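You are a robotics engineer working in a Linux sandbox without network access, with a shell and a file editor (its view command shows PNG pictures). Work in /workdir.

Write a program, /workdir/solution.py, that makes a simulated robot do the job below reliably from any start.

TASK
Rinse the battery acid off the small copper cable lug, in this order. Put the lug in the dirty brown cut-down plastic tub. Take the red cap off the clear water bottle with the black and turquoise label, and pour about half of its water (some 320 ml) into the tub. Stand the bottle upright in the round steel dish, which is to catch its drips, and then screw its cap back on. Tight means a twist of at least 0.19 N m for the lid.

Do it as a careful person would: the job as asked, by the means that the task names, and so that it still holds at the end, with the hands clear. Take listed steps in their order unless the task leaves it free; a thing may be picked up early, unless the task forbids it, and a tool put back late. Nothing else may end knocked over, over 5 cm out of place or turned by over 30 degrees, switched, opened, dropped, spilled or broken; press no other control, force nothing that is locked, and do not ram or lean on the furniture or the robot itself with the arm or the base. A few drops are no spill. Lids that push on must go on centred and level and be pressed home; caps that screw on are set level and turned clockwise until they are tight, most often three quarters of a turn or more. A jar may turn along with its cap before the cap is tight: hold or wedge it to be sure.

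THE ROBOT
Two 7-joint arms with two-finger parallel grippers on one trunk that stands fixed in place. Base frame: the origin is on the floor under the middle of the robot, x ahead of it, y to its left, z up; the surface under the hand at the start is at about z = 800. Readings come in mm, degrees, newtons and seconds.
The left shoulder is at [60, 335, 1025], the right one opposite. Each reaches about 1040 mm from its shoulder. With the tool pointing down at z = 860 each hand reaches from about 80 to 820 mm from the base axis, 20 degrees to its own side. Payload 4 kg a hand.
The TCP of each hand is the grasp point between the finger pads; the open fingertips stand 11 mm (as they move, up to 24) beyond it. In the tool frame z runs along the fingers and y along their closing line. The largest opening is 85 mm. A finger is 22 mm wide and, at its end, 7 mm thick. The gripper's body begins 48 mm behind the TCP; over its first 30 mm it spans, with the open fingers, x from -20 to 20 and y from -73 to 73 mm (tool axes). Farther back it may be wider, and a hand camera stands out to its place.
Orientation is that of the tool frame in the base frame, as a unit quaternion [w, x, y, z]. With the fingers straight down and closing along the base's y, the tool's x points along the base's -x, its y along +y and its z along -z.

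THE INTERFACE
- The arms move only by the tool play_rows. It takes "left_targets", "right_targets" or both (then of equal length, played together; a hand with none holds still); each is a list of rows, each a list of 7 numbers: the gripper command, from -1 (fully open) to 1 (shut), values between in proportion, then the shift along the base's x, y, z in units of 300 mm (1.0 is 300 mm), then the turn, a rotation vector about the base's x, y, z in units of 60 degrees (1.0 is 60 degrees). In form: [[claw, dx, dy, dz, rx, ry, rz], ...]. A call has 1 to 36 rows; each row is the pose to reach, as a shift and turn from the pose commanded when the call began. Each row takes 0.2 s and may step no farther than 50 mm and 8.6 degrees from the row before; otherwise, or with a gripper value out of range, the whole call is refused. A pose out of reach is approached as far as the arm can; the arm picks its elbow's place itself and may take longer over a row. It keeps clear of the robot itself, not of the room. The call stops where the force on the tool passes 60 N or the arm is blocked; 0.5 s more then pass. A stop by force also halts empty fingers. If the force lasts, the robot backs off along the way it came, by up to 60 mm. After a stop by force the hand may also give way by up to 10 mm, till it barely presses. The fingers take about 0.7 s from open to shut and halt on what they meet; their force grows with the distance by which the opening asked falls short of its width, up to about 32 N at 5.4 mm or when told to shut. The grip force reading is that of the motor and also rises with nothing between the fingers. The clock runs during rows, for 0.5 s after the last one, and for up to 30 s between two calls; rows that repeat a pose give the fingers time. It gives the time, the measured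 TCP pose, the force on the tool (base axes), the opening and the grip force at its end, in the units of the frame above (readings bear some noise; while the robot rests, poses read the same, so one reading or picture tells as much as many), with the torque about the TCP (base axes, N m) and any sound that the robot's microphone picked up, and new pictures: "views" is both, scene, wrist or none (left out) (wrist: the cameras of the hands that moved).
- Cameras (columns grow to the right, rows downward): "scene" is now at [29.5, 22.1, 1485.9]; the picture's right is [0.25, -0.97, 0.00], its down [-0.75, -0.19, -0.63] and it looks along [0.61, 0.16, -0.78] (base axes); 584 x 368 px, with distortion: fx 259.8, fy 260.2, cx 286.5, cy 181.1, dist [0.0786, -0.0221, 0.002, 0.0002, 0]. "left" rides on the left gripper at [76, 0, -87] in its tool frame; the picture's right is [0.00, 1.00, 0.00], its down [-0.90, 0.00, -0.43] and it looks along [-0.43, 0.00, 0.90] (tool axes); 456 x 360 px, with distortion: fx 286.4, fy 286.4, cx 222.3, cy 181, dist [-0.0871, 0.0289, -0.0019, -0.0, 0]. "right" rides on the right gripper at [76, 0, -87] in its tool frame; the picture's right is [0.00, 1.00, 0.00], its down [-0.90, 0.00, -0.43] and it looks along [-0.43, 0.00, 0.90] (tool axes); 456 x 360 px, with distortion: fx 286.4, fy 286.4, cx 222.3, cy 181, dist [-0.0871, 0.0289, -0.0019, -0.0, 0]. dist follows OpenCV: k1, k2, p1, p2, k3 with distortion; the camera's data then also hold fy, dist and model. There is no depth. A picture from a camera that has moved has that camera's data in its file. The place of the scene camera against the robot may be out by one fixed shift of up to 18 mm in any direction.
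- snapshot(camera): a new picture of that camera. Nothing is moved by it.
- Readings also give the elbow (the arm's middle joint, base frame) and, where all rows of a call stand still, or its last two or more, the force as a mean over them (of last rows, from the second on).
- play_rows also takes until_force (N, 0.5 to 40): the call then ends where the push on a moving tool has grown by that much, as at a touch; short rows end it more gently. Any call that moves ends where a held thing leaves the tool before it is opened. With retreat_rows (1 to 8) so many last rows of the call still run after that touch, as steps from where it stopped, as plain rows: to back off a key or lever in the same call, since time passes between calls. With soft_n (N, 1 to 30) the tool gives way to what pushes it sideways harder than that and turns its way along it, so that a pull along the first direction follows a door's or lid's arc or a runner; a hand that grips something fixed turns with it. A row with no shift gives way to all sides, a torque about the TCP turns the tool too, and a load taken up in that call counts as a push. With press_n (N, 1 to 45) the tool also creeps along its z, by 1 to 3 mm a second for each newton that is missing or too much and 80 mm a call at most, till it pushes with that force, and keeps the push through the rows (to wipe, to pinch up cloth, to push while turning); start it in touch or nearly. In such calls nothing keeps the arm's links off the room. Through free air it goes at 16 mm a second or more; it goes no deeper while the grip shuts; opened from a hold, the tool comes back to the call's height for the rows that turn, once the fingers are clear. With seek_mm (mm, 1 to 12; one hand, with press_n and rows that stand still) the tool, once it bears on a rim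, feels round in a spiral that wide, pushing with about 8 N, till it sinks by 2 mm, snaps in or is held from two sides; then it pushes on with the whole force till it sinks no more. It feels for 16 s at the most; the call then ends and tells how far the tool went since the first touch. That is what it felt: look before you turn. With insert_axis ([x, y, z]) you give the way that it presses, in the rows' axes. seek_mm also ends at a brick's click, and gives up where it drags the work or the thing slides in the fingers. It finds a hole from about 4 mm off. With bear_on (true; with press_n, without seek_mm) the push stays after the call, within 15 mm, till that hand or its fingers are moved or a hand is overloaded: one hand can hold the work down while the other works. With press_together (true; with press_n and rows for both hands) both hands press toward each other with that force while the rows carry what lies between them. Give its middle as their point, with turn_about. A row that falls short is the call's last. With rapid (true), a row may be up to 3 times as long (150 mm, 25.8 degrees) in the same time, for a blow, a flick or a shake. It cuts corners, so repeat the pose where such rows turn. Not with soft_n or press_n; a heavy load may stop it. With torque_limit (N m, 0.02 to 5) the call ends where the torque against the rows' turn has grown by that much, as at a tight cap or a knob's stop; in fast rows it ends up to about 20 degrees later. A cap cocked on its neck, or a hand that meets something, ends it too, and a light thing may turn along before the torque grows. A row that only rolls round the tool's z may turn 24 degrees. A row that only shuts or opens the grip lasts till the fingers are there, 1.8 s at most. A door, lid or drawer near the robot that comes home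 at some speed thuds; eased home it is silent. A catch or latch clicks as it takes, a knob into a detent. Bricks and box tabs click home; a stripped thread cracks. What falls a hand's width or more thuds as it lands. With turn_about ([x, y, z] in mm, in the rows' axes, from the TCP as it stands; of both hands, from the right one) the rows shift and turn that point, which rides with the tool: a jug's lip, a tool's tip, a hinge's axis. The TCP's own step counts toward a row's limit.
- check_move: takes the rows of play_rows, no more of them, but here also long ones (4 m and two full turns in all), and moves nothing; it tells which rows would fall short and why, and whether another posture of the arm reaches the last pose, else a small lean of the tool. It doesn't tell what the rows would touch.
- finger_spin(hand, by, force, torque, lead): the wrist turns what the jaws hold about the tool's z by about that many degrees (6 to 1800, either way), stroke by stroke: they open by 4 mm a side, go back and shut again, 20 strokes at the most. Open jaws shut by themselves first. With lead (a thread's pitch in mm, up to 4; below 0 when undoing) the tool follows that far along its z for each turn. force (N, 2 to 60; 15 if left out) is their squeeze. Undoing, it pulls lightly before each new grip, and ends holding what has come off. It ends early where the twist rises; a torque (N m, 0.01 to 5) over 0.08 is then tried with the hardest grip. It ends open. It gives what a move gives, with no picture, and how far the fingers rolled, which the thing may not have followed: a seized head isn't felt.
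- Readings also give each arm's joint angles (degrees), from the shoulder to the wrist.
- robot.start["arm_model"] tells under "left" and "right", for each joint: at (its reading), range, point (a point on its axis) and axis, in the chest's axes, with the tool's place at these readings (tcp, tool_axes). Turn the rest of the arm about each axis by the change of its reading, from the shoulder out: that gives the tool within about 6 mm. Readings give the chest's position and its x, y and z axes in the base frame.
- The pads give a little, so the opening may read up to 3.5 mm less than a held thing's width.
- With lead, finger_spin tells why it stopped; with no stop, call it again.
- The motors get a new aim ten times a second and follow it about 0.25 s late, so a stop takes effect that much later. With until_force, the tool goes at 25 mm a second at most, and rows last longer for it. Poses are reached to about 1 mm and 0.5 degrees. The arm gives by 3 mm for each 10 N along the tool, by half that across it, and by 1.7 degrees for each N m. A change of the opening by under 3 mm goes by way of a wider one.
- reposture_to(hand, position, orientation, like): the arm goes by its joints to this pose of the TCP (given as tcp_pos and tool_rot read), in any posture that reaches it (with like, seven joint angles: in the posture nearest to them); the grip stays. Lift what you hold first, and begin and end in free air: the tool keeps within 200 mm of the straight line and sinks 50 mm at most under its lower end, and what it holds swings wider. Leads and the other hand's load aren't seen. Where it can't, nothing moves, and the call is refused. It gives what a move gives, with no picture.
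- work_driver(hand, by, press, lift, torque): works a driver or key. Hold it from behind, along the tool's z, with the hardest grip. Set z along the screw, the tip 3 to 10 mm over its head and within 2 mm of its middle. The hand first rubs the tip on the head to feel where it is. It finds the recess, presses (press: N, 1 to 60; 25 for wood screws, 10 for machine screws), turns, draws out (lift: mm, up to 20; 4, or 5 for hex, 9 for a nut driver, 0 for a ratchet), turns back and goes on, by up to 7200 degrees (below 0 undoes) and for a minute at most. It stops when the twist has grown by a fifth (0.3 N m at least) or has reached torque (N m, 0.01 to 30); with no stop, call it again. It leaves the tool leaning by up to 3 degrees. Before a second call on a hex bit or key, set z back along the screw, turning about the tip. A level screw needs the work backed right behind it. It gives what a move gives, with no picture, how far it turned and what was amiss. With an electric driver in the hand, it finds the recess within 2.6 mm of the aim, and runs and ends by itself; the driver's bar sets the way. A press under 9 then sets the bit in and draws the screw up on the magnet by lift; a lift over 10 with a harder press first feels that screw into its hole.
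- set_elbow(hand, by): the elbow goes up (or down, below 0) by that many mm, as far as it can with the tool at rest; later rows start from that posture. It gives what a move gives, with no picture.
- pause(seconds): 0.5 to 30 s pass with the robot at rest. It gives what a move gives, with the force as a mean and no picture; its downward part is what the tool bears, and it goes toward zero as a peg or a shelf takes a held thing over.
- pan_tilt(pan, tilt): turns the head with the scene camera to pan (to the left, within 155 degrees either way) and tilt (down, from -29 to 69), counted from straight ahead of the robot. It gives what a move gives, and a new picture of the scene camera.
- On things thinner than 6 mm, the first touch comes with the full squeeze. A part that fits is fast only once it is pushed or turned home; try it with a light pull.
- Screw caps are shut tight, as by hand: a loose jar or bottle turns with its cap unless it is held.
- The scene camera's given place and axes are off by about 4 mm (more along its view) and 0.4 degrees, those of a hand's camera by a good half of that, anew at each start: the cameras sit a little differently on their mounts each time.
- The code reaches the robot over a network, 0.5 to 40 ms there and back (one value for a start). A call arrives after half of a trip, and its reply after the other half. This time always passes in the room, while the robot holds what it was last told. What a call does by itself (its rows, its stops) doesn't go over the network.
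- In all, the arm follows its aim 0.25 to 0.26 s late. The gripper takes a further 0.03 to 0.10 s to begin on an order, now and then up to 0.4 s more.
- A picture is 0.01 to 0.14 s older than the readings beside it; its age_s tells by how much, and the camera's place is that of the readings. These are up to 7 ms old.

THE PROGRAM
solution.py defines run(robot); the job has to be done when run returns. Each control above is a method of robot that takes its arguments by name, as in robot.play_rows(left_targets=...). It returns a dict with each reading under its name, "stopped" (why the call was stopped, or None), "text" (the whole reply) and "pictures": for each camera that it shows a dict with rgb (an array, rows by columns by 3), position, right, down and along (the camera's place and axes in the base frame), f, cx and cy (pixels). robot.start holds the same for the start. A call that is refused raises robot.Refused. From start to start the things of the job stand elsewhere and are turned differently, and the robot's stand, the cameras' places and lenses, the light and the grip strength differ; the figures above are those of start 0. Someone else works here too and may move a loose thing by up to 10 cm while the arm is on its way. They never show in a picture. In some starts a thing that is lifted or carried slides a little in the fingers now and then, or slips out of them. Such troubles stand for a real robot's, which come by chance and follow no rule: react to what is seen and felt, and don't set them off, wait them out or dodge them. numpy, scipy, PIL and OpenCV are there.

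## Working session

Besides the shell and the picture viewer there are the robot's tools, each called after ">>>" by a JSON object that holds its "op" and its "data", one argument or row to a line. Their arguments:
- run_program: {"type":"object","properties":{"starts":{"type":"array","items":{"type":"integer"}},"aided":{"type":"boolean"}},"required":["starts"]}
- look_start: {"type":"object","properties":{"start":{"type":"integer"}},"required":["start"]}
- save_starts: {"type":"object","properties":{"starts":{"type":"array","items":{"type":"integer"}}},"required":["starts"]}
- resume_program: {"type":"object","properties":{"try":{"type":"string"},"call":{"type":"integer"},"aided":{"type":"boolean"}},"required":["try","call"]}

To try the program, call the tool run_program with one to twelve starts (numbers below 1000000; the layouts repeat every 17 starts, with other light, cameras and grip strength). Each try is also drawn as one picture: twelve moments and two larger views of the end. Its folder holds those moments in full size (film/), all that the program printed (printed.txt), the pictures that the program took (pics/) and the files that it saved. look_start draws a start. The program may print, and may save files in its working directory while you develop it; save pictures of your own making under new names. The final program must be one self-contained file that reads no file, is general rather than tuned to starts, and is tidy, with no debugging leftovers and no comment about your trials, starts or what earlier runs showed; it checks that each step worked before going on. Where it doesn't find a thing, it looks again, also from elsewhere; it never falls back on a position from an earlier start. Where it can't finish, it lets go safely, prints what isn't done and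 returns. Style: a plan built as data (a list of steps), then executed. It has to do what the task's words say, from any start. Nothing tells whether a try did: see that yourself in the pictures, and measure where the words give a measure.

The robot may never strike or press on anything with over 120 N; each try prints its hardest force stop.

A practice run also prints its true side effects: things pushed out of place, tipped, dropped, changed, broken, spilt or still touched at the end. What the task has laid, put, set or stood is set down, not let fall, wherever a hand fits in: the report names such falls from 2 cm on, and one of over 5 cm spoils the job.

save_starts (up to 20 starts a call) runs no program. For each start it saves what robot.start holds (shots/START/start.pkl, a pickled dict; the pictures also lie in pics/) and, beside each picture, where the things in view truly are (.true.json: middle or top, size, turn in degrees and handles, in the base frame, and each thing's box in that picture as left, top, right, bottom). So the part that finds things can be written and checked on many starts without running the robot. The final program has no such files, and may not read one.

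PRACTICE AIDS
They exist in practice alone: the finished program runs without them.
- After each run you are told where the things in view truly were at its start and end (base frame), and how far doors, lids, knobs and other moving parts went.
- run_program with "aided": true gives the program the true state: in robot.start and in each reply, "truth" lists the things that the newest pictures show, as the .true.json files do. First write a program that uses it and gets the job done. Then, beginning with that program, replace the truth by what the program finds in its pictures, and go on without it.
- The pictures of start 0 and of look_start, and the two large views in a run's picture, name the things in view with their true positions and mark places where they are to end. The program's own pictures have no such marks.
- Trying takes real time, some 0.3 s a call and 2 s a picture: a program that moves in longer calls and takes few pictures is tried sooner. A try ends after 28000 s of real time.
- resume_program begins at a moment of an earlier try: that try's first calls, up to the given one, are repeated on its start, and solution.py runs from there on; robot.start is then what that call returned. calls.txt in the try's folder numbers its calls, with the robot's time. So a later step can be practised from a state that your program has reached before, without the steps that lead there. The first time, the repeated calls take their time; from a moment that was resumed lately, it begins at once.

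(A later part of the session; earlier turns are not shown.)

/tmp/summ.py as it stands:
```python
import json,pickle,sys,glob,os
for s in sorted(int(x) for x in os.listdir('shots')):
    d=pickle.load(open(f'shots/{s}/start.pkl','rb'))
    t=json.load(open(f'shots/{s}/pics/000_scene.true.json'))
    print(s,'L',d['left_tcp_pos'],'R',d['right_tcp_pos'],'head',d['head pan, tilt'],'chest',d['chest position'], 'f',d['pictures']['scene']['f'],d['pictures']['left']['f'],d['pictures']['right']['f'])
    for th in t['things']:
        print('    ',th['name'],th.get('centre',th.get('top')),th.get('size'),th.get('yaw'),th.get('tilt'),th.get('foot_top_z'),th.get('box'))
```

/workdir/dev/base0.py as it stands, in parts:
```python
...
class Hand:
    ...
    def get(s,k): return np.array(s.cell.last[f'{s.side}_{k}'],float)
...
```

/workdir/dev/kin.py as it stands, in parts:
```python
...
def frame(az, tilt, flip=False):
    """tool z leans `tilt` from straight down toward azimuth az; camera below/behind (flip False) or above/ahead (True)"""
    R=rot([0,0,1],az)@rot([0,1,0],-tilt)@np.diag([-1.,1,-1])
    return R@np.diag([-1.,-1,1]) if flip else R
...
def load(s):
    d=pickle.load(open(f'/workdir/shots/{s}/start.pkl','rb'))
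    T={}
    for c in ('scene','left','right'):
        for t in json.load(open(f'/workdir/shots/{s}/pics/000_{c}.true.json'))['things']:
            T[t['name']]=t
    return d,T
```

>>> {"op": "save_starts", "data": {
  "starts": [37,38,39,40,41,42,43,44,45,46,47,48,49,50,51,52,53,54,55,56]
}}

```text
shots/37: start.pkl, pics/000_scene.true.json, pics/000_right.true.json, pics/000_left.true.json
shots/38: start.pkl, pics/000_scene.true.json, pics/000_right.true.json, pics/000_left.true.json
shots/39: start.pkl, pics/000_scene.true.json, pics/000_right.true.json, pics/000_left.true.json
shots/40: start.pkl, pics/000_scene.true.json, pics/000_right.true.json, pics/000_left.true.json
shots/41: start.pkl, pics/000_scene.true.json, pics/000_right.true.json, pics/000_left.true.json
shots/42: start.pkl, pics/000_scene.true.json, pics/000_right.true.json, pics/000_left.true.json
shots/43: start.pkl, pics/000_scene.true.json, pics/000_right.true.json, pics/000_left.true.json
shots/44: start.pkl, pics/000_scene.true.json, pics/000_right.true.json, pics/000_left.true.json
shots/45: start.pkl, pics/000_scene.true.json, pics/000_right.true.json, pics/000_left.true.json
shots/46: start.pkl, pics/000_scene.true.json, pics/000_right.true.json, pics/000_left.true.json
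shots/47: start.pkl, pics/000_scene.true.json, pics/000_right.true.json, pics/000_left.true.json
shots/48: start.pkl, pics/000_scene.true.json, pics/000_right.true.json, pics/000_left.true.json
shots/49: start.pkl, pics/000_scene.true.json, pics/000_right.true.json, pics/000_left.true.json
shots/50: start.pkl, pics/000_scene.true.json, pics/000_right.true.json, pics/000_left.true.json
shots/51: start.pkl, pics/000_scene.true.json, pics/000_right.true.json, pics/000_left.true.json
shots/52: start.pkl, pics/000_scene.true.json, pics/000_right.true.json, pics/000_left.true.json
shots/53: start.pkl, pics/000_scene.true.json, pics/000_right.true.json, pics/000_left.true.json
shots/54: start.pkl, pics/000_scene.true.json, pics/000_right.true.json, pics/000_left.true.json
shots/55: start.pkl, pics/000_scene.true.json, pics/000_right.true.json, pics/000_left.true.json
shots/56: start.pkl, pics/000_scene.true.json, pics/000_right.true.json, pics/000_left.true.json
```

>>> {"op": "save_starts", "data": {
  "starts": [57,58,59,60,61,62,63,64,65,66,67,68,69,70,71,72,73,74,75,76]
}}

```text
shots/57: start.pkl, pics/000_scene.true.json, pics/000_right.true.json, pics/000_left.true.json
shots/58: start.pkl, pics/000_scene.true.json, pics/000_right.true.json, pics/000_left.true.json
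shots/59: start.pkl, pics/000_scene.true.json, pics/000_right.true.json, pics/000_left.true.json
shots/60: start.pkl, pics/000_scene.true.json, pics/000_right.true.json, pics/000_left.true.json
shots/61: start.pkl, pics/000_scene.true.json, pics/000_right.true.json, pics/000_left.true.json
shots/62: start.pkl, pics/000_scene.true.json, pics/000_right.true.json, pics/000_left.true.json
shots/63: start.pkl, pics/000_scene.true.json, pics/000_right.true.json, pics/000_left.true.json
shots/64: start.pkl, pics/000_scene.true.json, pics/000_right.true.json, pics/000_left.true.json
shots/65: start.pkl, pics/000_scene.true.json, pics/000_right.true.json, pics/000_left.true.json
shots/66: start.pkl, pics/000_scene.true.json, pics/000_right.true.json, pics/000_left.true.json
shots/67: start.pkl, pics/000_scene.true.json, pics/000_right.true.json, pics/000_left.true.json
shots/68: start.pkl, pics/000_scene.true.json, pics/000_right.true.json, pics/000_left.true.json
shots/69: start.pkl, pics/000_scene.true.json, pics/000_right.true.json, pics/000_left.true.json
shots/70: start.pkl, pics/000_scene.true.json, pics/000_right.true.json, pics/000_left.true.json
shots/71: start.pkl, pics/000_scene.true.json, pics/000_right.true.json, pics/000_left.true.json
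shots/72: start.pkl, pics/000_scene.true.json, pics/000_right.true.json, pics/000_left.true.json
shots/73: start.pkl, pics/000_scene.true.json, pics/000_right.true.json, pics/000_left.true.json
shots/74: start.pkl, pics/000_scene.true.json, pics/000_right.true.json, pics/000_left.true.json
shots/75: start.pkl, pics/000_scene.true.json, pics/000_right.true.json, pics/000_left.true.json
shots/76: start.pkl, pics/000_scene.true.json, pics/000_right.true.json, pics/000_left.true.json
```

```bash
cd /workdir; cat > /tmp/crops.py <<'E'
import sys; sys.path.insert(0,'/workdir/dev')
from kin import *
import cv2
def proj(p,X):
    d=np.asarray(X,float)-p['position']; z=d@p['along']; x=d@p['right']/z; y=d@p['down']/z
    k1,k2,p1,p2,k3=p['dist']; r2=x*x+y*y; g=1+r2*(k1+r2*(k2+r2*k3))
    return p['cx']+p['f']*(x*g+2*p1*x*y+p2*(r2+2*x*x)), p['cy']+p['fy']*(y*g+p1*(r2+2*y*y)+2*p2*x*y)
def top(p,c,z,half,res):
    g=np.arange(-half,half,res); X=np.stack(np.broadcast_arrays(c[0]-g[:,None],c[1]-g[None,:],z),-1)
    u,v=proj(p,X); return cv2.remap(p['rgb'][:,:,::-1].copy(),u.astype('f4'),v.astype('f4'),cv2.INTER_CUBIC)
rows=[]
for s in (17,21,26,30,35,41,48,53,59,66,70,75):
    d,T=load(s); P=d['pictures']; row=[]
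    dish=T['dish']['top'] if 'dish' in T else T['steel parts dish']['centre']
    for cam,c,z,h in (('scene',T['cable lug']['centre'],805,55),('right',T['cable lug']['centre'],805,55),('scene',T['cut-down tub']['centre'],874,110),('right',T['cut-down tub']['centre'],874,110),('scene',dish,842,110),('left',dish,842,110),('scene',T['lid']['centre'],1046,55)):
        row.append(top(P[cam],c,z,h,h/55))
    rows.append(np.hstack(row))
cv2.imwrite('view/a.png',np.hstack([np.vstack(rows[:6]),np.vstack(rows[6:])]))
E
python3 /tmp/crops.py; python3 /tmp/summ.py 2>/dev/null | grep -A5 -E "^(0|17|34) L" | cut -c1-120
```

```text
0 L [377.5, 263.0, 1154.0] R [457.6, -44.7, 1154.0] head [14.4, 50.8] chest [0.2, -0.0, 1024.8] f 259.8 286.4 286.4
     cable lug [548.0, -312.0, 805.0] [38.0, 16.0, 10.0] -95.0 0 [800.0, 810.0] [432, 211, 448, 217]
     cut-down tub [557.0, -84.0, 837.0] [114.0, 111.0, 74.0] 81.0 0 [800.0, 874.0] [342, 167, 385, 210]
     deionised water bottle [430.0, 364.0, 921.0] [76.0, 76.0, 243.0] -12.0 0 [800.0, 1043.0] [183, 146, 224, 209]
     dish [709.0, 176.0, 814.0] [94.0, 94.0] -118.0 None None None
     lid [430.0, 364.0, 1035.0] [35.0, 35.0, 22.0] -12.0 0 [1024.0, 1046.0] [181, 135, 198, 151]
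--
17 L [369.1, 273.8, 1154.1] R [371.9, -56.8, 1153.9] head [4.3, 54.9] chest [0.0, -0.1, 1024.9] f 219.1 286.4 286.4
     cable lug [548.0, -312.0, 805.0] [38.0, 16.0, 10.0] -95.0 0 [800.0, 810.0] [375, 174, 386, 178]
     cut-down tub [557.0, -84.0, 837.0] [114.0, 111.0, 74.0] 81.0 0 [800.0, 874.0] [303, 147, 337, 183]
     deionised water bottle [430.0, 364.0, 921.0] [76.0, 76.0, 243.0] -12.0 0 [800.0, 1043.0] [158, 146, 204, 200]
     dish [709.0, 176.0, 814.0] [94.0, 94.0] -118.0 None None None
     lid [430.0, 364.0, 1035.0] [35.0, 35.0, 22.0] -12.0 0 [1024.0, 1046.0] [153, 138, 171, 152]
--
34 L [300.1, 227.0, 1242.1] R [371.4, -58.6, 1154.2] head [1.6, 48.0] chest [-0.1, 0.1, 1024.9] f 236.4 286.4 286.4
     cable lug [548.0, -312.0, 805.0] [38.0, 16.0, 10.0] -95.0 0 [800.0, 810.0] [378, 203, 390, 207]
     cut-down tub [557.0, -84.0, 837.0] [114.0, 111.0, 74.0] 81.0 0 [800.0, 874.0] [302, 175, 337, 213]
     deionised water bottle [430.0, 364.0, 921.0] [76.0, 76.0, 243.0] -12.0 0 [800.0, 1043.0] [143, 181, 193, 241]
     dish [709.0, 176.0, 814.0] [94.0, 94.0] -118.0 None None None
     lid [430.0, 364.0, 1035.0] [35.0, 35.0, 22.0] -12.0 0 [1024.0, 1046.0] [139, 172, 158, 188]
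```

View /workdir/view/a.png

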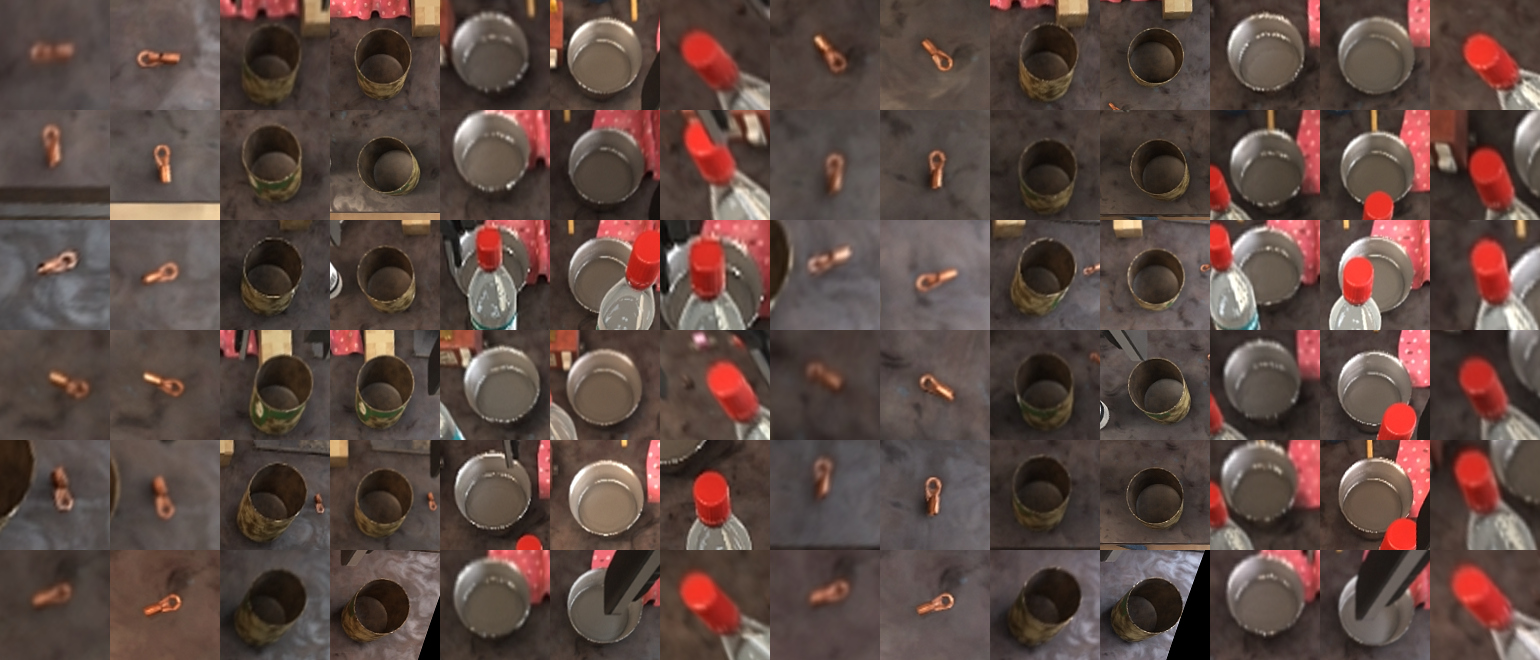

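```bash
cd /workdir; mkdir -p src; cat > src/00_head.py <<'E'
"""Rinse a copper cable lug: put it in the tub, uncap the water bottle, pour half of the water
over it, stand the bottle in the steel dish and screw the cap back on.

The right hand moves the lug and holds the bottle from the side. The left hand works the cap and
lends its camera. It grips the cap at a slant and turns it in strokes about the bottle's axis,
since a hand that points straight down does not reach a bottle that stands far back.

Lengths are in mm, angles in degrees, places in the base frame.
"""
from collections import namedtuple

import cv2
import numpy as np
from scipy import ndimage, signal
from scipy.spatial.transform import Rotation

UP = np.array([0.0, 0.0, 1.0])
SHOULDER = {"left": np.array([60.0, 335.0, 1025.0]), "right": np.array([60.0, -335.0, 1025.0])}

# The bench, the part of it that the arms can work on (x from, x to, y from, y to), and the things.
BENCH = 800.0
WORK_AREA = (230.0, 860.0, -680.0, 680.0)
LUG_LENGTH, LUG_WIDTH = 38.0, 16.0
TUB_RADIUS, TUB_RIM, TUB_FLOOR = 55.5, BENCH + 73.0, BENCH + 7.0
DISH_RADIUS, DISH_RIM, DISH_FLOOR = 73.0, BENCH + 41.0, BENCH + 14.0
BOTTLE_RADIUS, BOTTLE_HEIGHT, NECK_RADIUS = 37.0, 243.0, 14.0
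CAP_RADIUS, CAP_HEIGHT = 17.5, 22.0
CAP_TOP = BOTTLE_HEIGHT + 3.0  # over the bottle's foot, screwed home
E
cat > src/10_geom.py <<'E'


# ------------------------------------------------------------------------------------ geometry

def turn(axis, degrees):
    """The rotation matrix of a turn about a unit axis."""
    return Rotation.from_rotvec(np.asarray(axis, float) * degrees, degrees=True).as_matrix()


def turn_between(start, end):
    """The rotation vector, in degrees, that takes one orientation to another."""
    return Rotation.from_matrix(end @ start.T).as_rotvec(degrees=True)


def heading(azimuth):
    return np.array([np.cos(np.radians(azimuth)), np.sin(np.radians(azimuth)), 0.0])


def bearing(start, end):
    return float(np.degrees(np.arctan2(end[1] - start[1], end[0] - start[0])))


def apart(a, b):
    """The distance of two places as seen from above."""
    return float(np.hypot(a[0] - b[0], a[1] - b[1]))


def at_height(place, z):
    return np.array([place[0], place[1], z], float)


def around(place, reach):
    return (place[0] - reach, place[0] + reach, place[1] - reach, place[1] + reach)


def inside(area, place):
    return area[0] <= place[0] <= area[1] and area[2] <= place[1] <= area[3]


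def tool_frame(azimuth, slant):
    """Fingers that lean from straight down toward the azimuth; they close level, camera on top."""
    return turn(UP, azimuth) @ turn([0, 1, 0], -slant) @ np.diag([1.0, -1.0, -1.0])
E
cat > src/20_vision.py <<'E'


# -------------------------------------------------------------------------------------- vision

Find = namedtuple("Find", "place score azimuth", defaults=(0.0,))


class View:
    """A picture with its camera. Colours are logarithms, so that a cast is a mere offset."""

    def __init__(self, picture):
        self.position = np.array(picture["position"], float)
        self.axes = np.array([picture["right"], picture["down"], picture["along"]], float)
        self.focal = np.array([picture["f"], picture.get("fy", picture["f"])], float)
        self.centre = np.array([picture["cx"], picture["cy"]], float)
        self.lens = np.array(picture.get("dist", np.zeros(5)), float)
        red, green, blue = np.moveaxis(np.log(np.asarray(picture["rgb"], np.float32) + 10), -1, 0)
        self.colours = np.dstack([(red + green + blue) / 3, red - green, green - blue])

    def project(self, points):
        """The pixels of points, and whether they lie in the picture."""
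        x, y, depth = np.moveaxis((points - self.position) @ self.axes.T, -1, 0)
        x, y = x / np.maximum(depth, 1), y / np.maximum(depth, 1)
        k1, k2, p1, p2, k3 = self.lens
        square = x * x + y * y
        radial = 1 + square * (k1 + square * (k2 + square * k3))
        u = self.centre[0] + self.focal[0] * (x * radial + 2 * p1 * x * y + p2 * (square + 2 * x * x))
        v = self.centre[1] + self.focal[1] * (y * radial + 2 * p2 * x * y + p1 * (square + 2 * y * y))
        rows, columns = self.colours.shape[:2]
        shown = (depth > 1) & (square < 3) & (u >= 0) & (u <= columns - 1) & (v >= 0) & (v <= rows - 1)
        return u, v, shown

    def sample(self, points):
        """The colours (light, red, yellow) at a grid of points, and where there are any."""
        u, v, shown = self.project(points)
        u, v = (np.clip(c, -9, 9999).astype(np.float32) for c in (u, v))
        return cv2.remap(self.colours, u, v, cv2.INTER_CUBIC, borderMode=cv2.BORDER_REPLICATE), shown

    def grain(self, place):
        """The size of a pixel at a place."""
        return float(np.linalg.norm(place - self.position) / self.focal[0])

    def slide(self, place, z):
        """The point at height z that lies on the line of sight through a place."""
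        ray = place - self.position
        return self.position + ray * (z - self.position[2]) / ray[2]


class Plan:
    """What a view shows of a level area, redrawn as a map with x along its rows."""

    def __init__(self, view, area, z, step):
        self.step, self.corner = step, np.array([area[0], area[2], z], float)
        x, y = np.arange(area[0], area[1], step), np.arange(area[2], area[3], step)
        self.points = np.stack(np.broadcast_arrays(x[:, None], y[None, :], z), -1)
        colours, self.shown = view.sample(self.points)
        self.light, self.red, self.yellow = np.moveaxis(colours, -1, 0)

    def place(self, cell):
        return self.corner + np.array([cell[0], cell[1], 0.0]) * self.step

    def distance(self, place):
        return np.hypot(self.points[..., 0] - place[0], self.points[..., 1] - place[1])

    def ring_map(self, radius, blur):
        """For each cell, how much of a circle round it runs along edges (1 is all of it)."""
        field, power = 0, 0
        for layer in (self.light, self.red, self.yellow):
            slope = sum(unit * ndimage.gaussian_filter(layer, blur / self.step, order=order)
                        for unit, order in ((1, (1, 0)), (1j, (0, 1)))) * blur / self.step
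            field, power = field + slope ** 2, power + np.abs(slope) ** 2
        field = self.shown * field / (power + 0.03 ** 2)
        reach = int((radius + 4 * blur) / self.step)
        ticks = np.arange(-reach, reach + 1) * self.step
        offset = ticks[:, None] + 1j * ticks[None, :]
        band = np.exp(-0.5 * ((np.abs(offset) - radius) / (1.2 * blur)) ** 2)
        kernel = band * np.exp(-2j * np.angle(offset)) / band.sum()
        return signal.fftconvolve(field, kernel, mode="same").real

    def peaks(self, score, spacing, least, most=12):
        """The places and heights of a score map's tops, best first, to a fraction of a cell."""
        tops = (score == ndimage.maximum_filter(score, int(spacing / self.step) | 1)) & (score > least)
        found = []
        for i, j in np.argwhere(tops[1:-1, 1:-1]) + 1:
            cell = [k + 0.5 * (a - c) / min(a - 2 * b + c, -1e-9)
                    for k, (a, b, c) in ((i, score[i - 1:i + 2, j]), (j, score[i, j - 1:j + 2]))]
            found.append(Find(self.place(cell), float(score[i, j])))
        return best_first(found)[:most]


def best_first(finds):
    return sorted(finds, key=lambda find: -find.score)


def widened(area, margin):
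    return (area[0] - margin, area[1] + margin, area[2] - margin, area[3] + margin)


def find_rims(view, area, radius, z):
    """Round rims in an area, each with the colours within and without it."""
    grain = view.grain(np.array([np.mean(area[:2]), np.mean(area[2:]), z]))
    plan = Plan(view, widened(area, radius + 45), z, float(np.clip(0.7 * grain, 1.0, 2.0)))
    layers = np.dstack([plan.light, plan.red, plan.yellow])
    for rim in plan.peaks(plan.ring_map(radius, max(1.3, 0.7 * grain)), radius / 2, 0.2):
        distance = plan.distance(rim.place)
        within = plan.shown & (distance < radius - 5)
        without = plan.shown & (distance > radius + 8) & (distance < radius + 45)
        if inside(area, rim.place) and within.sum() > 100 and without.sum() > 100:
            yield rim, layers[within], layers[without]
E
cat > dev/tv.py <<'E'
import sys,glob; sys.path.insert(0,'/workdir/dev')
from kin import load
import pickle, time
for f in sorted(glob.glob('/workdir/src/[012]*.py')): exec(open(f).read())
np.set_printoptions(precision=2,suppress=True,linewidth=200)
def truth(T):
    o={k:np.array(T[n]['centre'],float) for k,n in (('lug','cable lug'),('tub','cut-down tub'),('cap','lid')) if n in T}
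    o['dish']=np.array(T['dish']['top'] if 'dish' in T else T['steel parts dish']['centre'],float) if ('dish' in T or 'steel parts dish' in T) else None
    return o
E
cat > /tmp/t.py <<'E'
exec(open('/workdir/dev/tv.py').read())
for name,r,z in (('tub',TUB_RADIUS,TUB_RIM),('dish',DISH_RADIUS,DISH_RIM)):
  for cams in (('scene',),('left','right')):
    pos=[];neg=[];err=[];t0=time.time()
    for s in range(77):
        d,T=load(s); t=truth(T)[name]
        for cam in cams:
            v=View(d['pictures'][cam])
            for rim,wi,wo in find_rims(v,WORK_AREA,r,z):
                f=np.r_[rim.score,np.median(wi,0)-np.median(wo,0),np.median(wi,0),np.percentile(wi[:,1],75)-np.percentile(wi[:,1],25)]
                if apart(rim.place,t)<25: pos.append(f); err.append(rim.place[:2]-t[:2])
                else: neg.append(f)
    pos=np.array(pos);neg=np.array(neg);err=np.array(err)
    print(name,cams,len(pos),len(neg),'time',round(time.time()-t0),'err',err.mean(0),err.std(0),np.abs(err).max(0))
    print(np.percentile(pos,[0,5,50,95,100],axis=0)); print(' neg top',np.sort(neg[:,0])[::-1][:8]); print(neg[np.argsort(-neg[:,0])[:3]])
E
python3 /tmp/t.py
```

```text
tub ('scene',) 83 703 time 8 err [ 7.71 -0.21] [11.27  7.1 ] [24.26 17.3 ]
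[[ 0.4  -1.06 -0.    0.08  3.42  0.15  0.12  0.05]
 [ 0.54 -0.81  0.03  0.1   3.48  0.16  0.15  0.06]
 [ 0.75 -0.5   0.05  0.12  3.7   0.22  0.2   0.08]
 [ 0.82 -0.16  0.14  0.21  4.01  0.28  0.26  0.12]
 [ 0.84  0.03  0.17  0.25  4.22  0.29  0.32  0.12]]
 neg top [0.8  0.75 0.58 0.58 0.57 0.57 0.57 0.57]
[[ 0.8  -0.67  0.12  0.2   3.37  0.25  0.24  0.09]
 [ 0.75 -0.5   0.07  0.15  3.8   0.29  0.24  0.1 ]
 [ 0.58 -0.05  0.    0.13  4.08  0.19  0.25  0.09]]
tub ('left', 'right') 147 1539 time 42 err [-1.39 -0.9 ] [4.4  3.41] [23.72 18.99]
[[ 0.36 -1.2   0.01  0.01  3.4   0.15  0.12  0.03]
 [ 0.44 -0.92  0.02  0.07  3.6   0.17  0.15  0.04]
 [ 0.76 -0.54  0.07  0.14  3.83  0.23  0.21  0.09]
 [ 0.85 -0.34  0.2   0.28  4.03  0.31  0.3   0.12]
 [ 0.87 -0.3   0.22  0.33  4.23  0.34  0.34  0.13]]
 neg top [0.64 0.64 0.63 0.62 0.62 0.62 0.62 0.61]
[[ 0.64  0.21 -0.03  0.06  4.71  0.13  0.11  0.01]
 [ 0.64  0.26 -0.03  0.07  4.67  0.12  0.12  0.01]
 [ 0.63  0.31 -0.04  0.05  4.55  0.1   0.09  0.01]]
dish ('scene',) 81 656 time 7 err [5.34 2.9 ] [11.07  9.29] [24.27 20.44]
[[ 0.31 -0.15 -0.14 -0.02  4.33  0.05  0.06  0.02]
 [ 0.36  0.06 -0.1   0.01  4.37  0.08  0.07  0.02]
 [ 0.61  0.4  -0.07  0.04  4.52  0.13  0.12  0.03]
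 [ 0.66  0.53 -0.05  0.07  4.78  0.17  0.16  0.23]
 [ 0.69  0.72 -0.03  0.08  4.94  0.21  0.19  0.48]]
 neg top [0.62 0.62 0.62 0.62 0.61 0.58 0.58 0.56]
[[ 0.62  0.48 -0.08  0.03  4.7   0.1   0.07  0.04]
 [ 0.62  0.49 -0.07  0.03  4.55  0.15  0.12  0.04]
 [ 0.62  0.49 -0.08  0.03  4.66  0.11  0.12  0.04]]
dish ('left', 'right') 146 1497 time 42 err [-2.37 -0.62] [4.04 3.35] [14.74  9.81]
[[ 0.24 -0.07 -0.16 -0.04  4.19  0.02 -0.02  0.01]
 [ 0.26  0.12 -0.12 -0.02  4.37  0.05  0.04  0.02]
 [ 0.56  0.33 -0.06  0.04  4.61  0.12  0.11  0.03]
 [ 0.73  0.46 -0.04  0.07  4.81  0.17  0.17  0.07]
 [ 0.76  0.53 -0.01  0.08  5.02  0.24  0.22  1.09]]
 neg top [0.46 0.45 0.45 0.45 0.44 0.44 0.43 0.43]
[[ 0.46 -0.4   0.06  0.16  3.75  0.24  0.22  0.11]
 [ 0.45 -0.57  0.09  0.18  4.09  0.21  0.19  0.11]
 [ 0.45 -0.38  0.01  0.08  3.98  0.17  0.19  0.04]]
```

```bash
cd /workdir; cat >> src/20_vision.py <<'E'


def find_tubs(view, area):
    """A rim with darker, browner colours within than without."""
    found = []
    for rim, within, without in find_rims(view, area, TUB_RADIUS, TUB_RIM):
        light, _, yellow = np.median(within, 0) - np.median(without, 0)
        found.append(Find(rim.place, rim.score + 0.6 * min(-light, 0.25) + 2 * min(yellow, 0.12)))
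    return best_first(find for find in found if find.score > 0.85)


def find_dishes(view, area):
    """A rim with an even light grey within."""
    found = []
    for rim, within, without in find_rims(view, area, DISH_RADIUS, DISH_RIM):
        light, red, yellow = np.moveaxis(within - np.median(without, 0), -1, 0)
        grey = np.mean((light > -0.1) & (red < 0.02) & (red > -0.25) & (np.abs(yellow - 0.03) < 0.12))
        found.append(Find(rim.place, rim.score + 0.4 * grey + 0.5 * min(np.median(light), 0.3)))
    return best_first(find for find in found if find.score > 0.7)


def find_lugs(view, area, z=BENCH + 4.0):
    """Copper-coloured spots of a lug's size that lie by themselves; the azimuth is their length's."""
    grain = view.grain(np.array([np.mean(area[:2]), np.mean(area[2:]), z]))
    plan = Plan(view, widened(area, 60), z, float(np.clip(0.6 * grain, 0.6, 1.5)))
    copper = ndimage.gaussian_filter(plan.red + 0.6 * plan.yellow, 1.0 / plan.step)
    coarse = cv2.resize(copper, None, fx=plan.step / 5, fy=plan.step / 5, interpolation=cv2.INTER_AREA)
    copper -= cv2.resize(ndimage.median_filter(coarse, 13), copper.shape[::-1])
    copper *= plan.shown
    found = []
    for spot in plan.peaks(ndimage.gaussian_filter(copper, 6 / plan.step), 30, 0.05, 60):
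        if not inside(area, spot.place):
            continue
        i, j = ((spot.place - plan.corner)[:2] / plan.step).astype(int)
        reach = int(45 / plan.step)
        window = np.s_[i - reach:i + reach + 1, j - reach:j + reach + 1]
        points, patch = plan.points[window], copper[window]
        distance = np.linalg.norm(points - spot.place, axis=-1)
        strength = np.percentile(patch[distance < 12], 90)
        blobs, _ = ndimage.label(ndimage.binary_dilation(patch > 0.45 * strength, iterations=2))
        blob = np.isin(blobs, blobs[distance < 7]) & (patch > 0.45 * strength)
        if blob.sum() < 12 or not plan.shown[window][distance < 30].all():
            continue
        cloud = points[blob]
        directions = np.linalg.eigh(np.cov(cloud[:, :2].T))[1]
        low, high = np.percentile(cloud[:, :2] @ directions, [1, 99], axis=0)
        width, length = high - low
        misfit = ((length - LUG_LENGTH) / 9) ** 2 + ((width - LUG_WIDTH) / (4 + grain)) ** 2
        clutter = np.mean(np.abs(patch[~blob & (distance > 22) & (distance < 40)]) > 0.3 * strength)
        redness = np.median(plan.red[window][blob]) - np.median(plan.red[window][~blob])
        yellowness = np.median(plan.yellow[window][blob]) - np.median(plan.yellow[window][~blob])
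        hue = np.degrees(np.arctan2(yellowness, redness))
        score = min(strength, 0.3) / 0.3 - 0.3 * misfit - clutter - ((hue - 36) / 30) ** 2
        found.append(Find(at_height(directions @ (low + high) / 2, z), score, bearing((0, 0), directions[:, 1])))
        DBG.append((found[-1], strength, length, width, clutter, hue))
    return best_first(find for find in found if find.score > 0.1)
E
cat > /tmp/t.py <<'E'
exec(open('/workdir/dev/tv.py').read())
DBG=[]
for name,fn in (('tub',find_tubs),('dish',find_dishes),('lug',find_lugs)):
  for cams in (('scene',),('left','right')):
    pos=[];neg=[];err=[];t0=time.time();miss=[];wrong=[];F=[];ya=[]
    for s in range(77):
        d,T=load(s); t=truth(T)[name]; seen=False
        for cam in cams:
            v=View(d['pictures'][cam]); DBG.clear()
            fs=fn(v,WORK_AREA); tol=40 if cam=='scene' else 15
            for x in DBG:
                if apart(x[0].place,t)<tol: F.append((x[0].score,)+x[1:])
            for i,f in enumerate(fs):
                if apart(f.place,t)<tol:
                    if i==0:
                        pos.append(f.score); err.append(f.place[:2]-t[:2]); seen=True
                        if name=='lug': ya.append((f.azimuth-T['cable lug']['yaw']+90)%180-90)
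                elif apart(f.place,t)>60 or i==0:
                    neg.append((round(f.score,2),s,cam,i,tuple(f.place[:2].round().astype(int).tolist())))
        if not seen: miss.append(s)
    err=np.array(err)
    print(name,cams,len(pos),'miss',miss,'time',round(time.time()-t0),'err',err.mean(0),err.std(0),np.abs(err).max(0))
    print('  pos',np.percentile(pos,[0,5,50]),' neg',len(neg),[(float(a[0]),)+a[1:] for a in sorted(neg)[::-1][:6]])
    if F: print(np.percentile(F,[0,5,50,95,100],axis=0), 'yaw',np.std(ya),np.abs(ya).max())
E
python3 /tmp/t.py
```

```text
tub ('scene',) 77 miss [] time 8 err [11.07 -0.82] [7.59 7.17] [28.33 17.3 ]
  pos [1.03 1.05 1.13]  neg 0 []
tub ('left', 'right') 134 miss [] time 41 err [-0.71 -0.78] [2.3  2.81] [6.21 8.57]
  pos [0.88 0.95 1.13]  neg 0 []
dish ('scene',) 75 miss [9, 12] time 6 err [10.58  5.2 ] [11.46  7.74] [38.99 21.83]
  pos [0.78 0.84 1.16]  neg 109 [(0.88, 69, 'scene', 1, (844, -407)), (0.86, 60, 'scene', 1, (676, -637)), (0.86, 35, 'scene', 1, (672, -645)), (0.86, 16, 'scene', 1, (722, -528)), (0.85, 37, 'scene', 1, (736, -605)), (0.85, 32, 'scene', 1, (296, -215))]
dish ('left', 'right') 134 miss [] time 40 err [-2.24 -0.52] [4.02 3.32] [12.94  9.81]
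  pos [0.7  0.76 1.07]  neg 137 [(0.89, 52, 'right', 0, (808, -396)), (0.89, 35, 'right', 1, (671, -634)), (0.88, 35, 'right', 2, (807, -396)), (0.87, 59, 'right', 1, (803, -351)), (0.87, 26, 'right', 0, (589, 80)), (0.87, 2, 'right', 1, (857, -346))]
lug ('scene',) 77 miss [] time 10 err [ 9.08 -3.22] [7.73 7.26] [29.7  22.06]
  pos [0.66 0.71 0.89]  neg 96 [(0.66, 10, 'scene', 1, (819, 405)), (0.61, 76, 'scene', 1, (729, -329)), (0.61, 8, 'scene', 1, (816, 451)), (0.6, 12, 'scene', 1, (817, 422)), (0.59, 14, 'scene', 1, (707, -280)), (0.57, 59, 'scene', 1, (829, 335))]
[[-11.25   0.1   29.56  10.68   0.    29.66]
 [  0.68   0.4   32.34  12.22   0.01  29.93]
 [  0.88   0.52  38.06  16.47   0.02  34.29]
 [  0.97   0.62  46.4   20.44   0.07  38.58]
 [  0.98   0.75  89.97  23.05   0.35  69.2 ]] yaw 5.9523460990683805 15.720251825592271
lug ('left', 'right') 90 miss [45, 57] time 25 err [-1.38  0.15] [2.41 2.7 ] [6.93 6.96]
  pos [0.49 0.75 0.95]  neg 91 [(0.92, 57, 'right', 0, (708, -398)), (0.9, 46, 'right', 1, (700, -293)), (0.79, 45, 'right', 0, (766, -332)), (0.77, 29, 'left', 0, (808, -78)), (0.71, 13, 'right', 1, (761, -352)), (0.7, 24, 'right', 1, (705, -401))]
[[-0.03  0.42 23.   10.72  0.   30.29]
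 [ 0.73  0.46 33.64 11.74  0.   33.35]
 [ 0.95  0.56 37.9  15.04  0.01 36.85]
 [ 0.99  0.72 41.99 16.85  0.02 40.44]
 [ 1.    0.76 46.58 17.58  0.02 40.83]] yaw 3.996754686756381 9.450323582937926
```

```bash
cd /workdir; python3 - <<'E'
import re
s=open('src/20_vision.py').read()
s=s.replace("""        clutter = np.mean(np.abs(patch[~blob & (distance > 22) & (distance < 40)]) > 0.3 * strength)
""","""        ground = ~blob & (distance > 24) & (distance < 44)
        clutter = np.mean(np.abs(patch[ground]) > 0.15) + np.mean(rough[window][ground])
""")
s=s.replace("""    copper *= plan.shown
""","""    copper *= plan.shown
    rough = ndimage.gaussian_gradient_magnitude(plan.light, 2 / plan.step) / plan.step > 0.025
""")
s=s.replace("score = min(strength, 0.3) / 0.3 - 0.3 * misfit - clutter - ((hue - 36) / 30) ** 2","score = min(strength, 0.42) / 0.42 - 0.2 * misfit - clutter - ((hue - 36) / 20) ** 2")
s=s.replace("""        grey = np.mean((light > -0.1) & (red < 0.02) & (red > -0.25) & (np.abs(yellow - 0.03) < 0.12))
        found.append(Find(rim.place, rim.score + 0.4 * grey + 0.5 * min(np.median(light), 0.3)))
    return best_first(find for find in found if find.score > 0.7)""","""        grey = np.mean((light > -0.1) & (red < 0.02) & (red > -0.25) & (np.abs(yellow - 0.03) < 0.12))
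        found.append(Find(rim.place, rim.score + 0.2 * grey + 0.5 * min(np.median(light), 0.2)))
    return best_first(find for find in found if find.score > 0.65)""")
open('src/20_vision.py','w').write(s)
E
sed -i "s/(('tub',find_tubs),/(/" /tmp/t.py; python3 /tmp/t.py
cat > /tmp/t2.py <<'E'
exec(open('/workdir/dev/tv.py').read())
D=[]
for s in range(0,77,2):
    d,T=load(s); D.append((View(d['pictures']['left']),View(d['pictures']['right']),truth(T)))
for name,rs,zs in (('dish',(71,73,75),(836,841,845)),('tub',(54,55.5,57),(869,873))):
  for r in rs:
    for z in zs:
        e=[];sc=[]
        for a,b,t in D:
            v=a if name=='dish' else b
            f=[x[0] for x in find_rims(v,around(t[name],20),r,z)]
            if f and f[0].score>0.45: e.append(f[0].place[:2]-t[name][:2]); sc.append(f[0].score)
        print(name,r,z,len(e),np.mean(e,0),np.std(e,0),round(np.mean(sc),3))
E
python3 /tmp/t2.py
```

```text
dish ('scene',) 70 miss [9, 12, 26, 29, 43, 46, 63] time 9 err [11.59  5.87] [9.76 6.96] [38.99 20.37]
  pos [0.67 0.71 0.92]  neg 6 [(0.67, 60, 'scene', 1, (676, -637)), (0.67, 35, 'scene', 2, (672, -645)), (0.66, 69, 'scene', 1, (844, -407)), (0.66, 37, 'scene', 1, (736, -605)), (0.66, 16, 'scene', 1, (722, -528)), (0.65, 25, 'scene', 1, (667, -594))]
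dish ('left', 'right') 121 miss [9, 76] time 43 err [-2.37 -0.44] [4.01 3.23] [12.94  9.81]
  pos [0.66 0.71 0.87]  neg 3 [(0.67, 52, 'right', 0, (808, -396)), (0.65, 35, 'right', 1, (807, -396)), (0.65, 26, 'right', 0, (589, 80))]
lug ('scene',) 77 miss [] time 11 err [ 9.08 -3.22] [7.73 7.26] [29.7  22.06]
  pos [0.59 0.65 0.83]  neg 5 [(0.49, 8, 'scene', 1, (816, 451)), (0.29, 59, 'scene', 1, (829, 335)), (0.21, 60, 'scene', 1, (802, 329)), (0.18, 20, 'scene', 1, (778, -346)), (0.18, 12, 'scene', 1, (817, 422))]
[[-9.68  0.1  29.56 10.68  0.01 29.66]
 [ 0.64  0.4  32.34 12.22  0.03 29.93]
 [ 0.83  0.52 38.06 16.47  0.09 34.29]
 [ 0.93  0.62 46.4  20.44  0.24 38.58]
 [ 0.95  0.75 89.97 23.05  0.57 69.2 ]] yaw 5.9523460990683805 15.720251825592271
lug ('left', 'right') 91 miss [57] time 31 err [-1.38  0.15] [2.4  2.68] [6.93 6.96]
  pos [0.45 0.6  0.89]  neg 14 [(0.49, 29, 'left', 0, (808, -78)), (0.46, 45, 'right', 1, (766, -332)), (0.44, 57, 'right', 0, (708, -398)), (0.41, 46, 'right', 1, (700, -293)), (0.3, 58, 'left', 1, (810, 274)), (0.26, 13, 'right', 1, (761, -352))]
[[ 0.09  0.42 23.   10.72  0.01 30.29]
 [ 0.56  0.46 33.64 11.74  0.03 33.35]
 [ 0.89  0.56 37.9  15.04  0.08 36.85]
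 [ 0.94  0.72 41.99 16.85  0.22 40.44]
 [ 0.97  0.76 46.58 17.58  0.29 40.83]] yaw 3.9751865140443785 9.450323582937926
dish 71 836 31 [2.87 0.97] [5.37 4.25] 0.572
dish 71 841 32 [-2.81  0.7 ] [5.2 3.6] 0.596
dish 71 845 33 [-6.62  1.11] [4.76 3.38] 0.614
dish 73 836 34 [ 1.33 -0.64] [4.91 2.9 ] 0.621
dish 73 841 34 [-2.5   0.15] [4.51 2.51] 0.64
dish 73 845 34 [-4.11  1.15] [4.15 2.22] 0.654
dish 75 836 35 [ 4.03 -0.14] [3.63 2.51] 0.659
dish 75 841 35 [-0.61  0.17] [3.02 2.2 ] 0.691
dish 75 845 35 [-4.24  0.46] [2.8  2.19] 0.708
tub 54 869 39 [ 0.79 -0.48] [2.56 2.18] 0.743
tub 54 873 39 [-1.18 -0.81] [2.42 1.89] 0.772
tub 55.5 869 39 [ 0.71 -0.31] [2.53 2.19] 0.77
tub 55.5 873 39 [-1.29 -0.18] [2.33 2.02] 0.753
tub 57 869 39 [0.61 0.65] [2.69 2.25] 0.724
tub 57 873 39 [-1.54  0.14] [2.75 2.2 ] 0.696
```

```bash
cd /workdir; sed -i 's/55.5, BENCH + 73.0/55.0, BENCH + 72.0/; s/73.0, BENCH + 41.0/75.0, BENCH + 41.0/' src/00_head.py; sed -i '/DBG.append/d' src/20_vision.py
cat >> src/20_vision.py <<'E'


def find_caps(view, area, top):
    """Bright red patches with the outline of an upright cap whose top is at the given height."""
    z = top - CAP_HEIGHT / 2

    def redness(plan):
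        return plan.shown * np.clip((plan.red + np.minimum(plan.yellow, 0) - 0.55) / 0.45, 0, 1)

    rough = Plan(view, widened(area, 20), z, 2.0)
    found = []
    for spot in rough.peaks(ndimage.gaussian_filter(redness(rough), 5), 24, 0.3, 20):
        plan = Plan(view, around(spot.place, 70), z, max(0.4, 0.4 * view.grain(spot.place)))
        circle = [spot.place + CAP_RADIUS * heading(a) for a in range(0, 360, 10)]
        outline = np.array([view.slide(p + rise * UP, z) - spot.place
                            for p in circle for rise in (-CAP_HEIGHT / 2 + 1, CAP_HEIGHT / 2 - 1)])
        reach = int((np.abs(outline).max() + 8) / plan.step)
        corners = np.round((outline[:, 1::-1] / plan.step + reach) * 16).astype(np.int32)
        body = cv2.fillConvexPoly(np.zeros((2 * reach + 1,) * 2, np.uint8), cv2.convexHull(corners), 1, shift=4)
        depth = (ndimage.distance_transform_edt(body) - ndimage.distance_transform_edt(1 - body)) * plan.step
        within, without = np.exp(-np.abs(depth) / 6) * (depth > 0), np.exp(depth / 3) * (depth < 0)
        kernel = within / within.sum() - without / without.sum()
        found += plan.peaks(signal.correlate(redness(plan), kernel, "same", "fft"), 24, 0.2, 1)
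    return best_first(Find(at_height(find.place, top), find.score)
                      for find in found if find.score > 0.4 and inside(area, find.place))


def find_bottles(view, area):
    """Caps at a standing bottle's height with the label's turquoise band under them."""
    found = []
    for cap in find_caps(view, area, BENCH + CAP_TOP):
        facing = bearing(cap.place, view.position)
        band = np.array([[at_height(cap.place + BOTTLE_RADIUS * heading(facing + a), BENCH + rise)
                          for a in range(-70, 71, 5)] for rise in range(95, 150, 2)])
        colours, shown = view.sample(band)
        turquoise = np.mean(shown & (colours[..., 1] < -0.25))
        if turquoise > 0.02:
            found.append(Find(cap.place, cap.score + min(turquoise, 0.2)))
        DBG.append((cap, turquoise))
    return best_first(found)
E
cat > /tmp/t.py <<'E'
exec(open('/workdir/dev/tv.py').read())
DBG=[]
for cam in ('scene','left'):
    pos=[];neg=[];err=[];miss=[];t0=time.time()
    for s in range(77):
        d,T=load(s); t=truth(T)['cap']; DBG.clear()
        find_bottles(View(d['pictures'][cam]),WORK_AREA); ok=False
        for c,tq in DBG:
            if apart(c.place,t)<35: pos.append((c.score,tq)); err.append(c.place[:2]-t[:2]); ok=True
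            else: neg.append((round(c.score,2),round(float(tq),2),s,c.place[:2].round().tolist()))
        if not ok: miss.append(s)
    print(cam,len(pos),miss,time.time()-t0,np.mean(err,0),np.std(err,0)); print(np.percentile(pos,[0,5,50],axis=0)); print(len(neg),sorted(neg)[::-1][:8])
for f in sorted(glob.glob('/workdir/runs/00[45]*/snap*left*.pkl')):
    d=pickle.load(open(f,'rb')); t=d['truth']['lid']; c=np.array(t['centre']); 
    if not any(k in f for k in('cap','open','lift','free','aside','mouth28')): continue
    fs=find_caps(View(d['pic']),around(c,30),c[2]+11)
    print(f[14:-4].replace('snap_',''),[(x.place[:2]-c[:2],round(x.score,2)) for x in fs[:1]],len(fs))
E
python3 /tmp/t.py | sed 's/array//g' | awk 'NR<=10 || NR%3==0'
```

```text
scene 75 [29, 37, 50, 70] 3.115656614303589 [12.75  9.18] [7.05 7.71]
[[0.42 0.09]
 [0.54 0.15]
 [0.64 0.26]]
31 [(0.61, 0.2, 70, [500.0, 188.0]), (0.58, 0.0, 35, [761.0, -305.0]), (0.54, 0.23, 29, [549.0, 221.0]), (0.52, 0.43, 37, [559.0, 232.0]), (0.51, 0.0, 48, [769.0, -232.0]), (0.5, 0.0, 25, [758.0, -267.0]), (0.5, 0.0, 0, [812.0, -301.0]), (0.49, 0.0, 60, [777.0, -308.0])]
left 77 [29, 60] 3.8634865283966064 [-0.9   0.09] [2.24 1.81]
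[[0.47 0.  ]
 [0.52 0.  ]
 [0.75 0.2 ]]
0 []
004_start0/001_left_cap2 [(([ 1.1 , -2.01]), 0.59)] 1
005_start12/000_left_cap [(([-3.14,  1.88]), 0.63)] 1
005_start12/003_left_open [(([-3.21, -1.43]), 0.6)] 1
005_start12/006_left_lift [(([ 0.71, -0.36]), 0.62)] 1
005_start12/020_left_free [(([-3.44, -1.62]), 0.6)] 1
005_start4/001_left_open [(([-1.57, -1.18]), 0.66)] 1
005_start4/004_left_open2 [(([-1.73,  2.48]), 0.68)] 1
005_start4/012_left_mouth28 [(([-0.64, -1.3 ]), 0.61)] 1
005_start4/021_left_free [(([-1.7 , -0.99]), 0.69)] 1
```

```bash
cd /workdir; sed -i '/DBG.append/d' src/20_vision.py
cat > /tmp/t.py <<'E'
exec(open('/workdir/dev/tv.py').read())
ims=[]
for f in sorted(glob.glob('/workdir/runs/00[45]*/snap*left*.pkl')):
    if not any(k in f for k in('aside','mouth')): continue
    d=pickle.load(open(f,'rb')); t=d['truth']['deionised water bottle']; c=np.array(t['centre']); z=t['foot_top_z'][1]
    v=View(d['pic']); lid=np.array(d['truth']['lid']['centre'])
    cap=find_caps(v,around(lid,30),lid[2]+11)[0].place; off=cap[:2]-lid[:2]
    p=Plan(v,around(c,45),z,0.4)
    print(f[14:-4],'cam off',off)
    for r in (10,11,12,13,14,15,16):
        pk=p.peaks(p.ring_map(r,0.7),5,0.1,1)[0]; print('   ',r,pk.place[:2]-c[:2]-off,round(pk.score,2),end='')
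    print()
    u,w,_=v.project(p.points); ims.append(cv2.resize(cv2.remap(d['pic']['rgb'][:,:,::-1].copy(),u.astype('f4'),w.astype('f4'),cv2.INTER_CUBIC),None,fx=1.4,fy=1.4))
cv2.imwrite('view/a.png',np.hstack([i[:310,:310] for i in ims]))
E
python3 /tmp/t.py
```

```text
004_start0/snap_006_left_aside cam off [1.19 3.13]
    10 [-3.75  0.99] 0.56    11 [-4.13 -0.71] 0.7    12 [-4.72 -0.48] 0.75    13 [-1.52 -0.66] 0.76    14 [-1.67 -0.57] 0.78    15 [-3.36 -1.14] 0.79    16 [-3.04 -0.89] 0.74
005_start12/snap_011_left_mouth45 cam off [-0.99 -4.71]
    10 [-4.38  3.98] 0.55    11 [-5.61  4.03] 0.63    12 [-6.65  4.43] 0.69    13 [-3.27  3.43] 0.71    14 [-3.88  4.8 ] 0.75    15 [-4.64  4.27] 0.77    16 [-4.59  3.96] 0.61
005_start12/snap_012_left_mouth28 cam off [-1.55 -3.68]
    10 [-3.75  2.75] 0.58    11 [-4.54  3.5 ] 0.69    12 [-5.41  3.46] 0.73    13 [-2.71  2.36] 0.76    14 [-3.15  3.16] 0.8    15 [-3.69  3.25] 0.79    16 [-9.08  4.23] 0.62
005_start4/snap_011_left_mouth45 cam off [-0.77 -1.41]
    10 [-5.82  4.89] 0.51    11 [-2.88  3.8 ] 0.64    12 [-3.47  3.9 ] 0.69    13 [-4.71  3.85] 0.69    14 [-0.37  3.15] 0.74    15 [-1.44  3.9 ] 0.75    16 [-2.09  3.54] 0.72
005_start4/snap_012_left_mouth28 cam off [-0.64 -1.3 ]
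    10 [-2.1   3.22] 0.53    11 [-3.16  3.65] 0.62    12 [-3.91  3.71] 0.68    13 [-4.72  3.12] 0.69    14 [-0.8   3.46] 0.74    15 [-1.9   3.72] 0.75    16 [-2.36  3.86] 0.63
```

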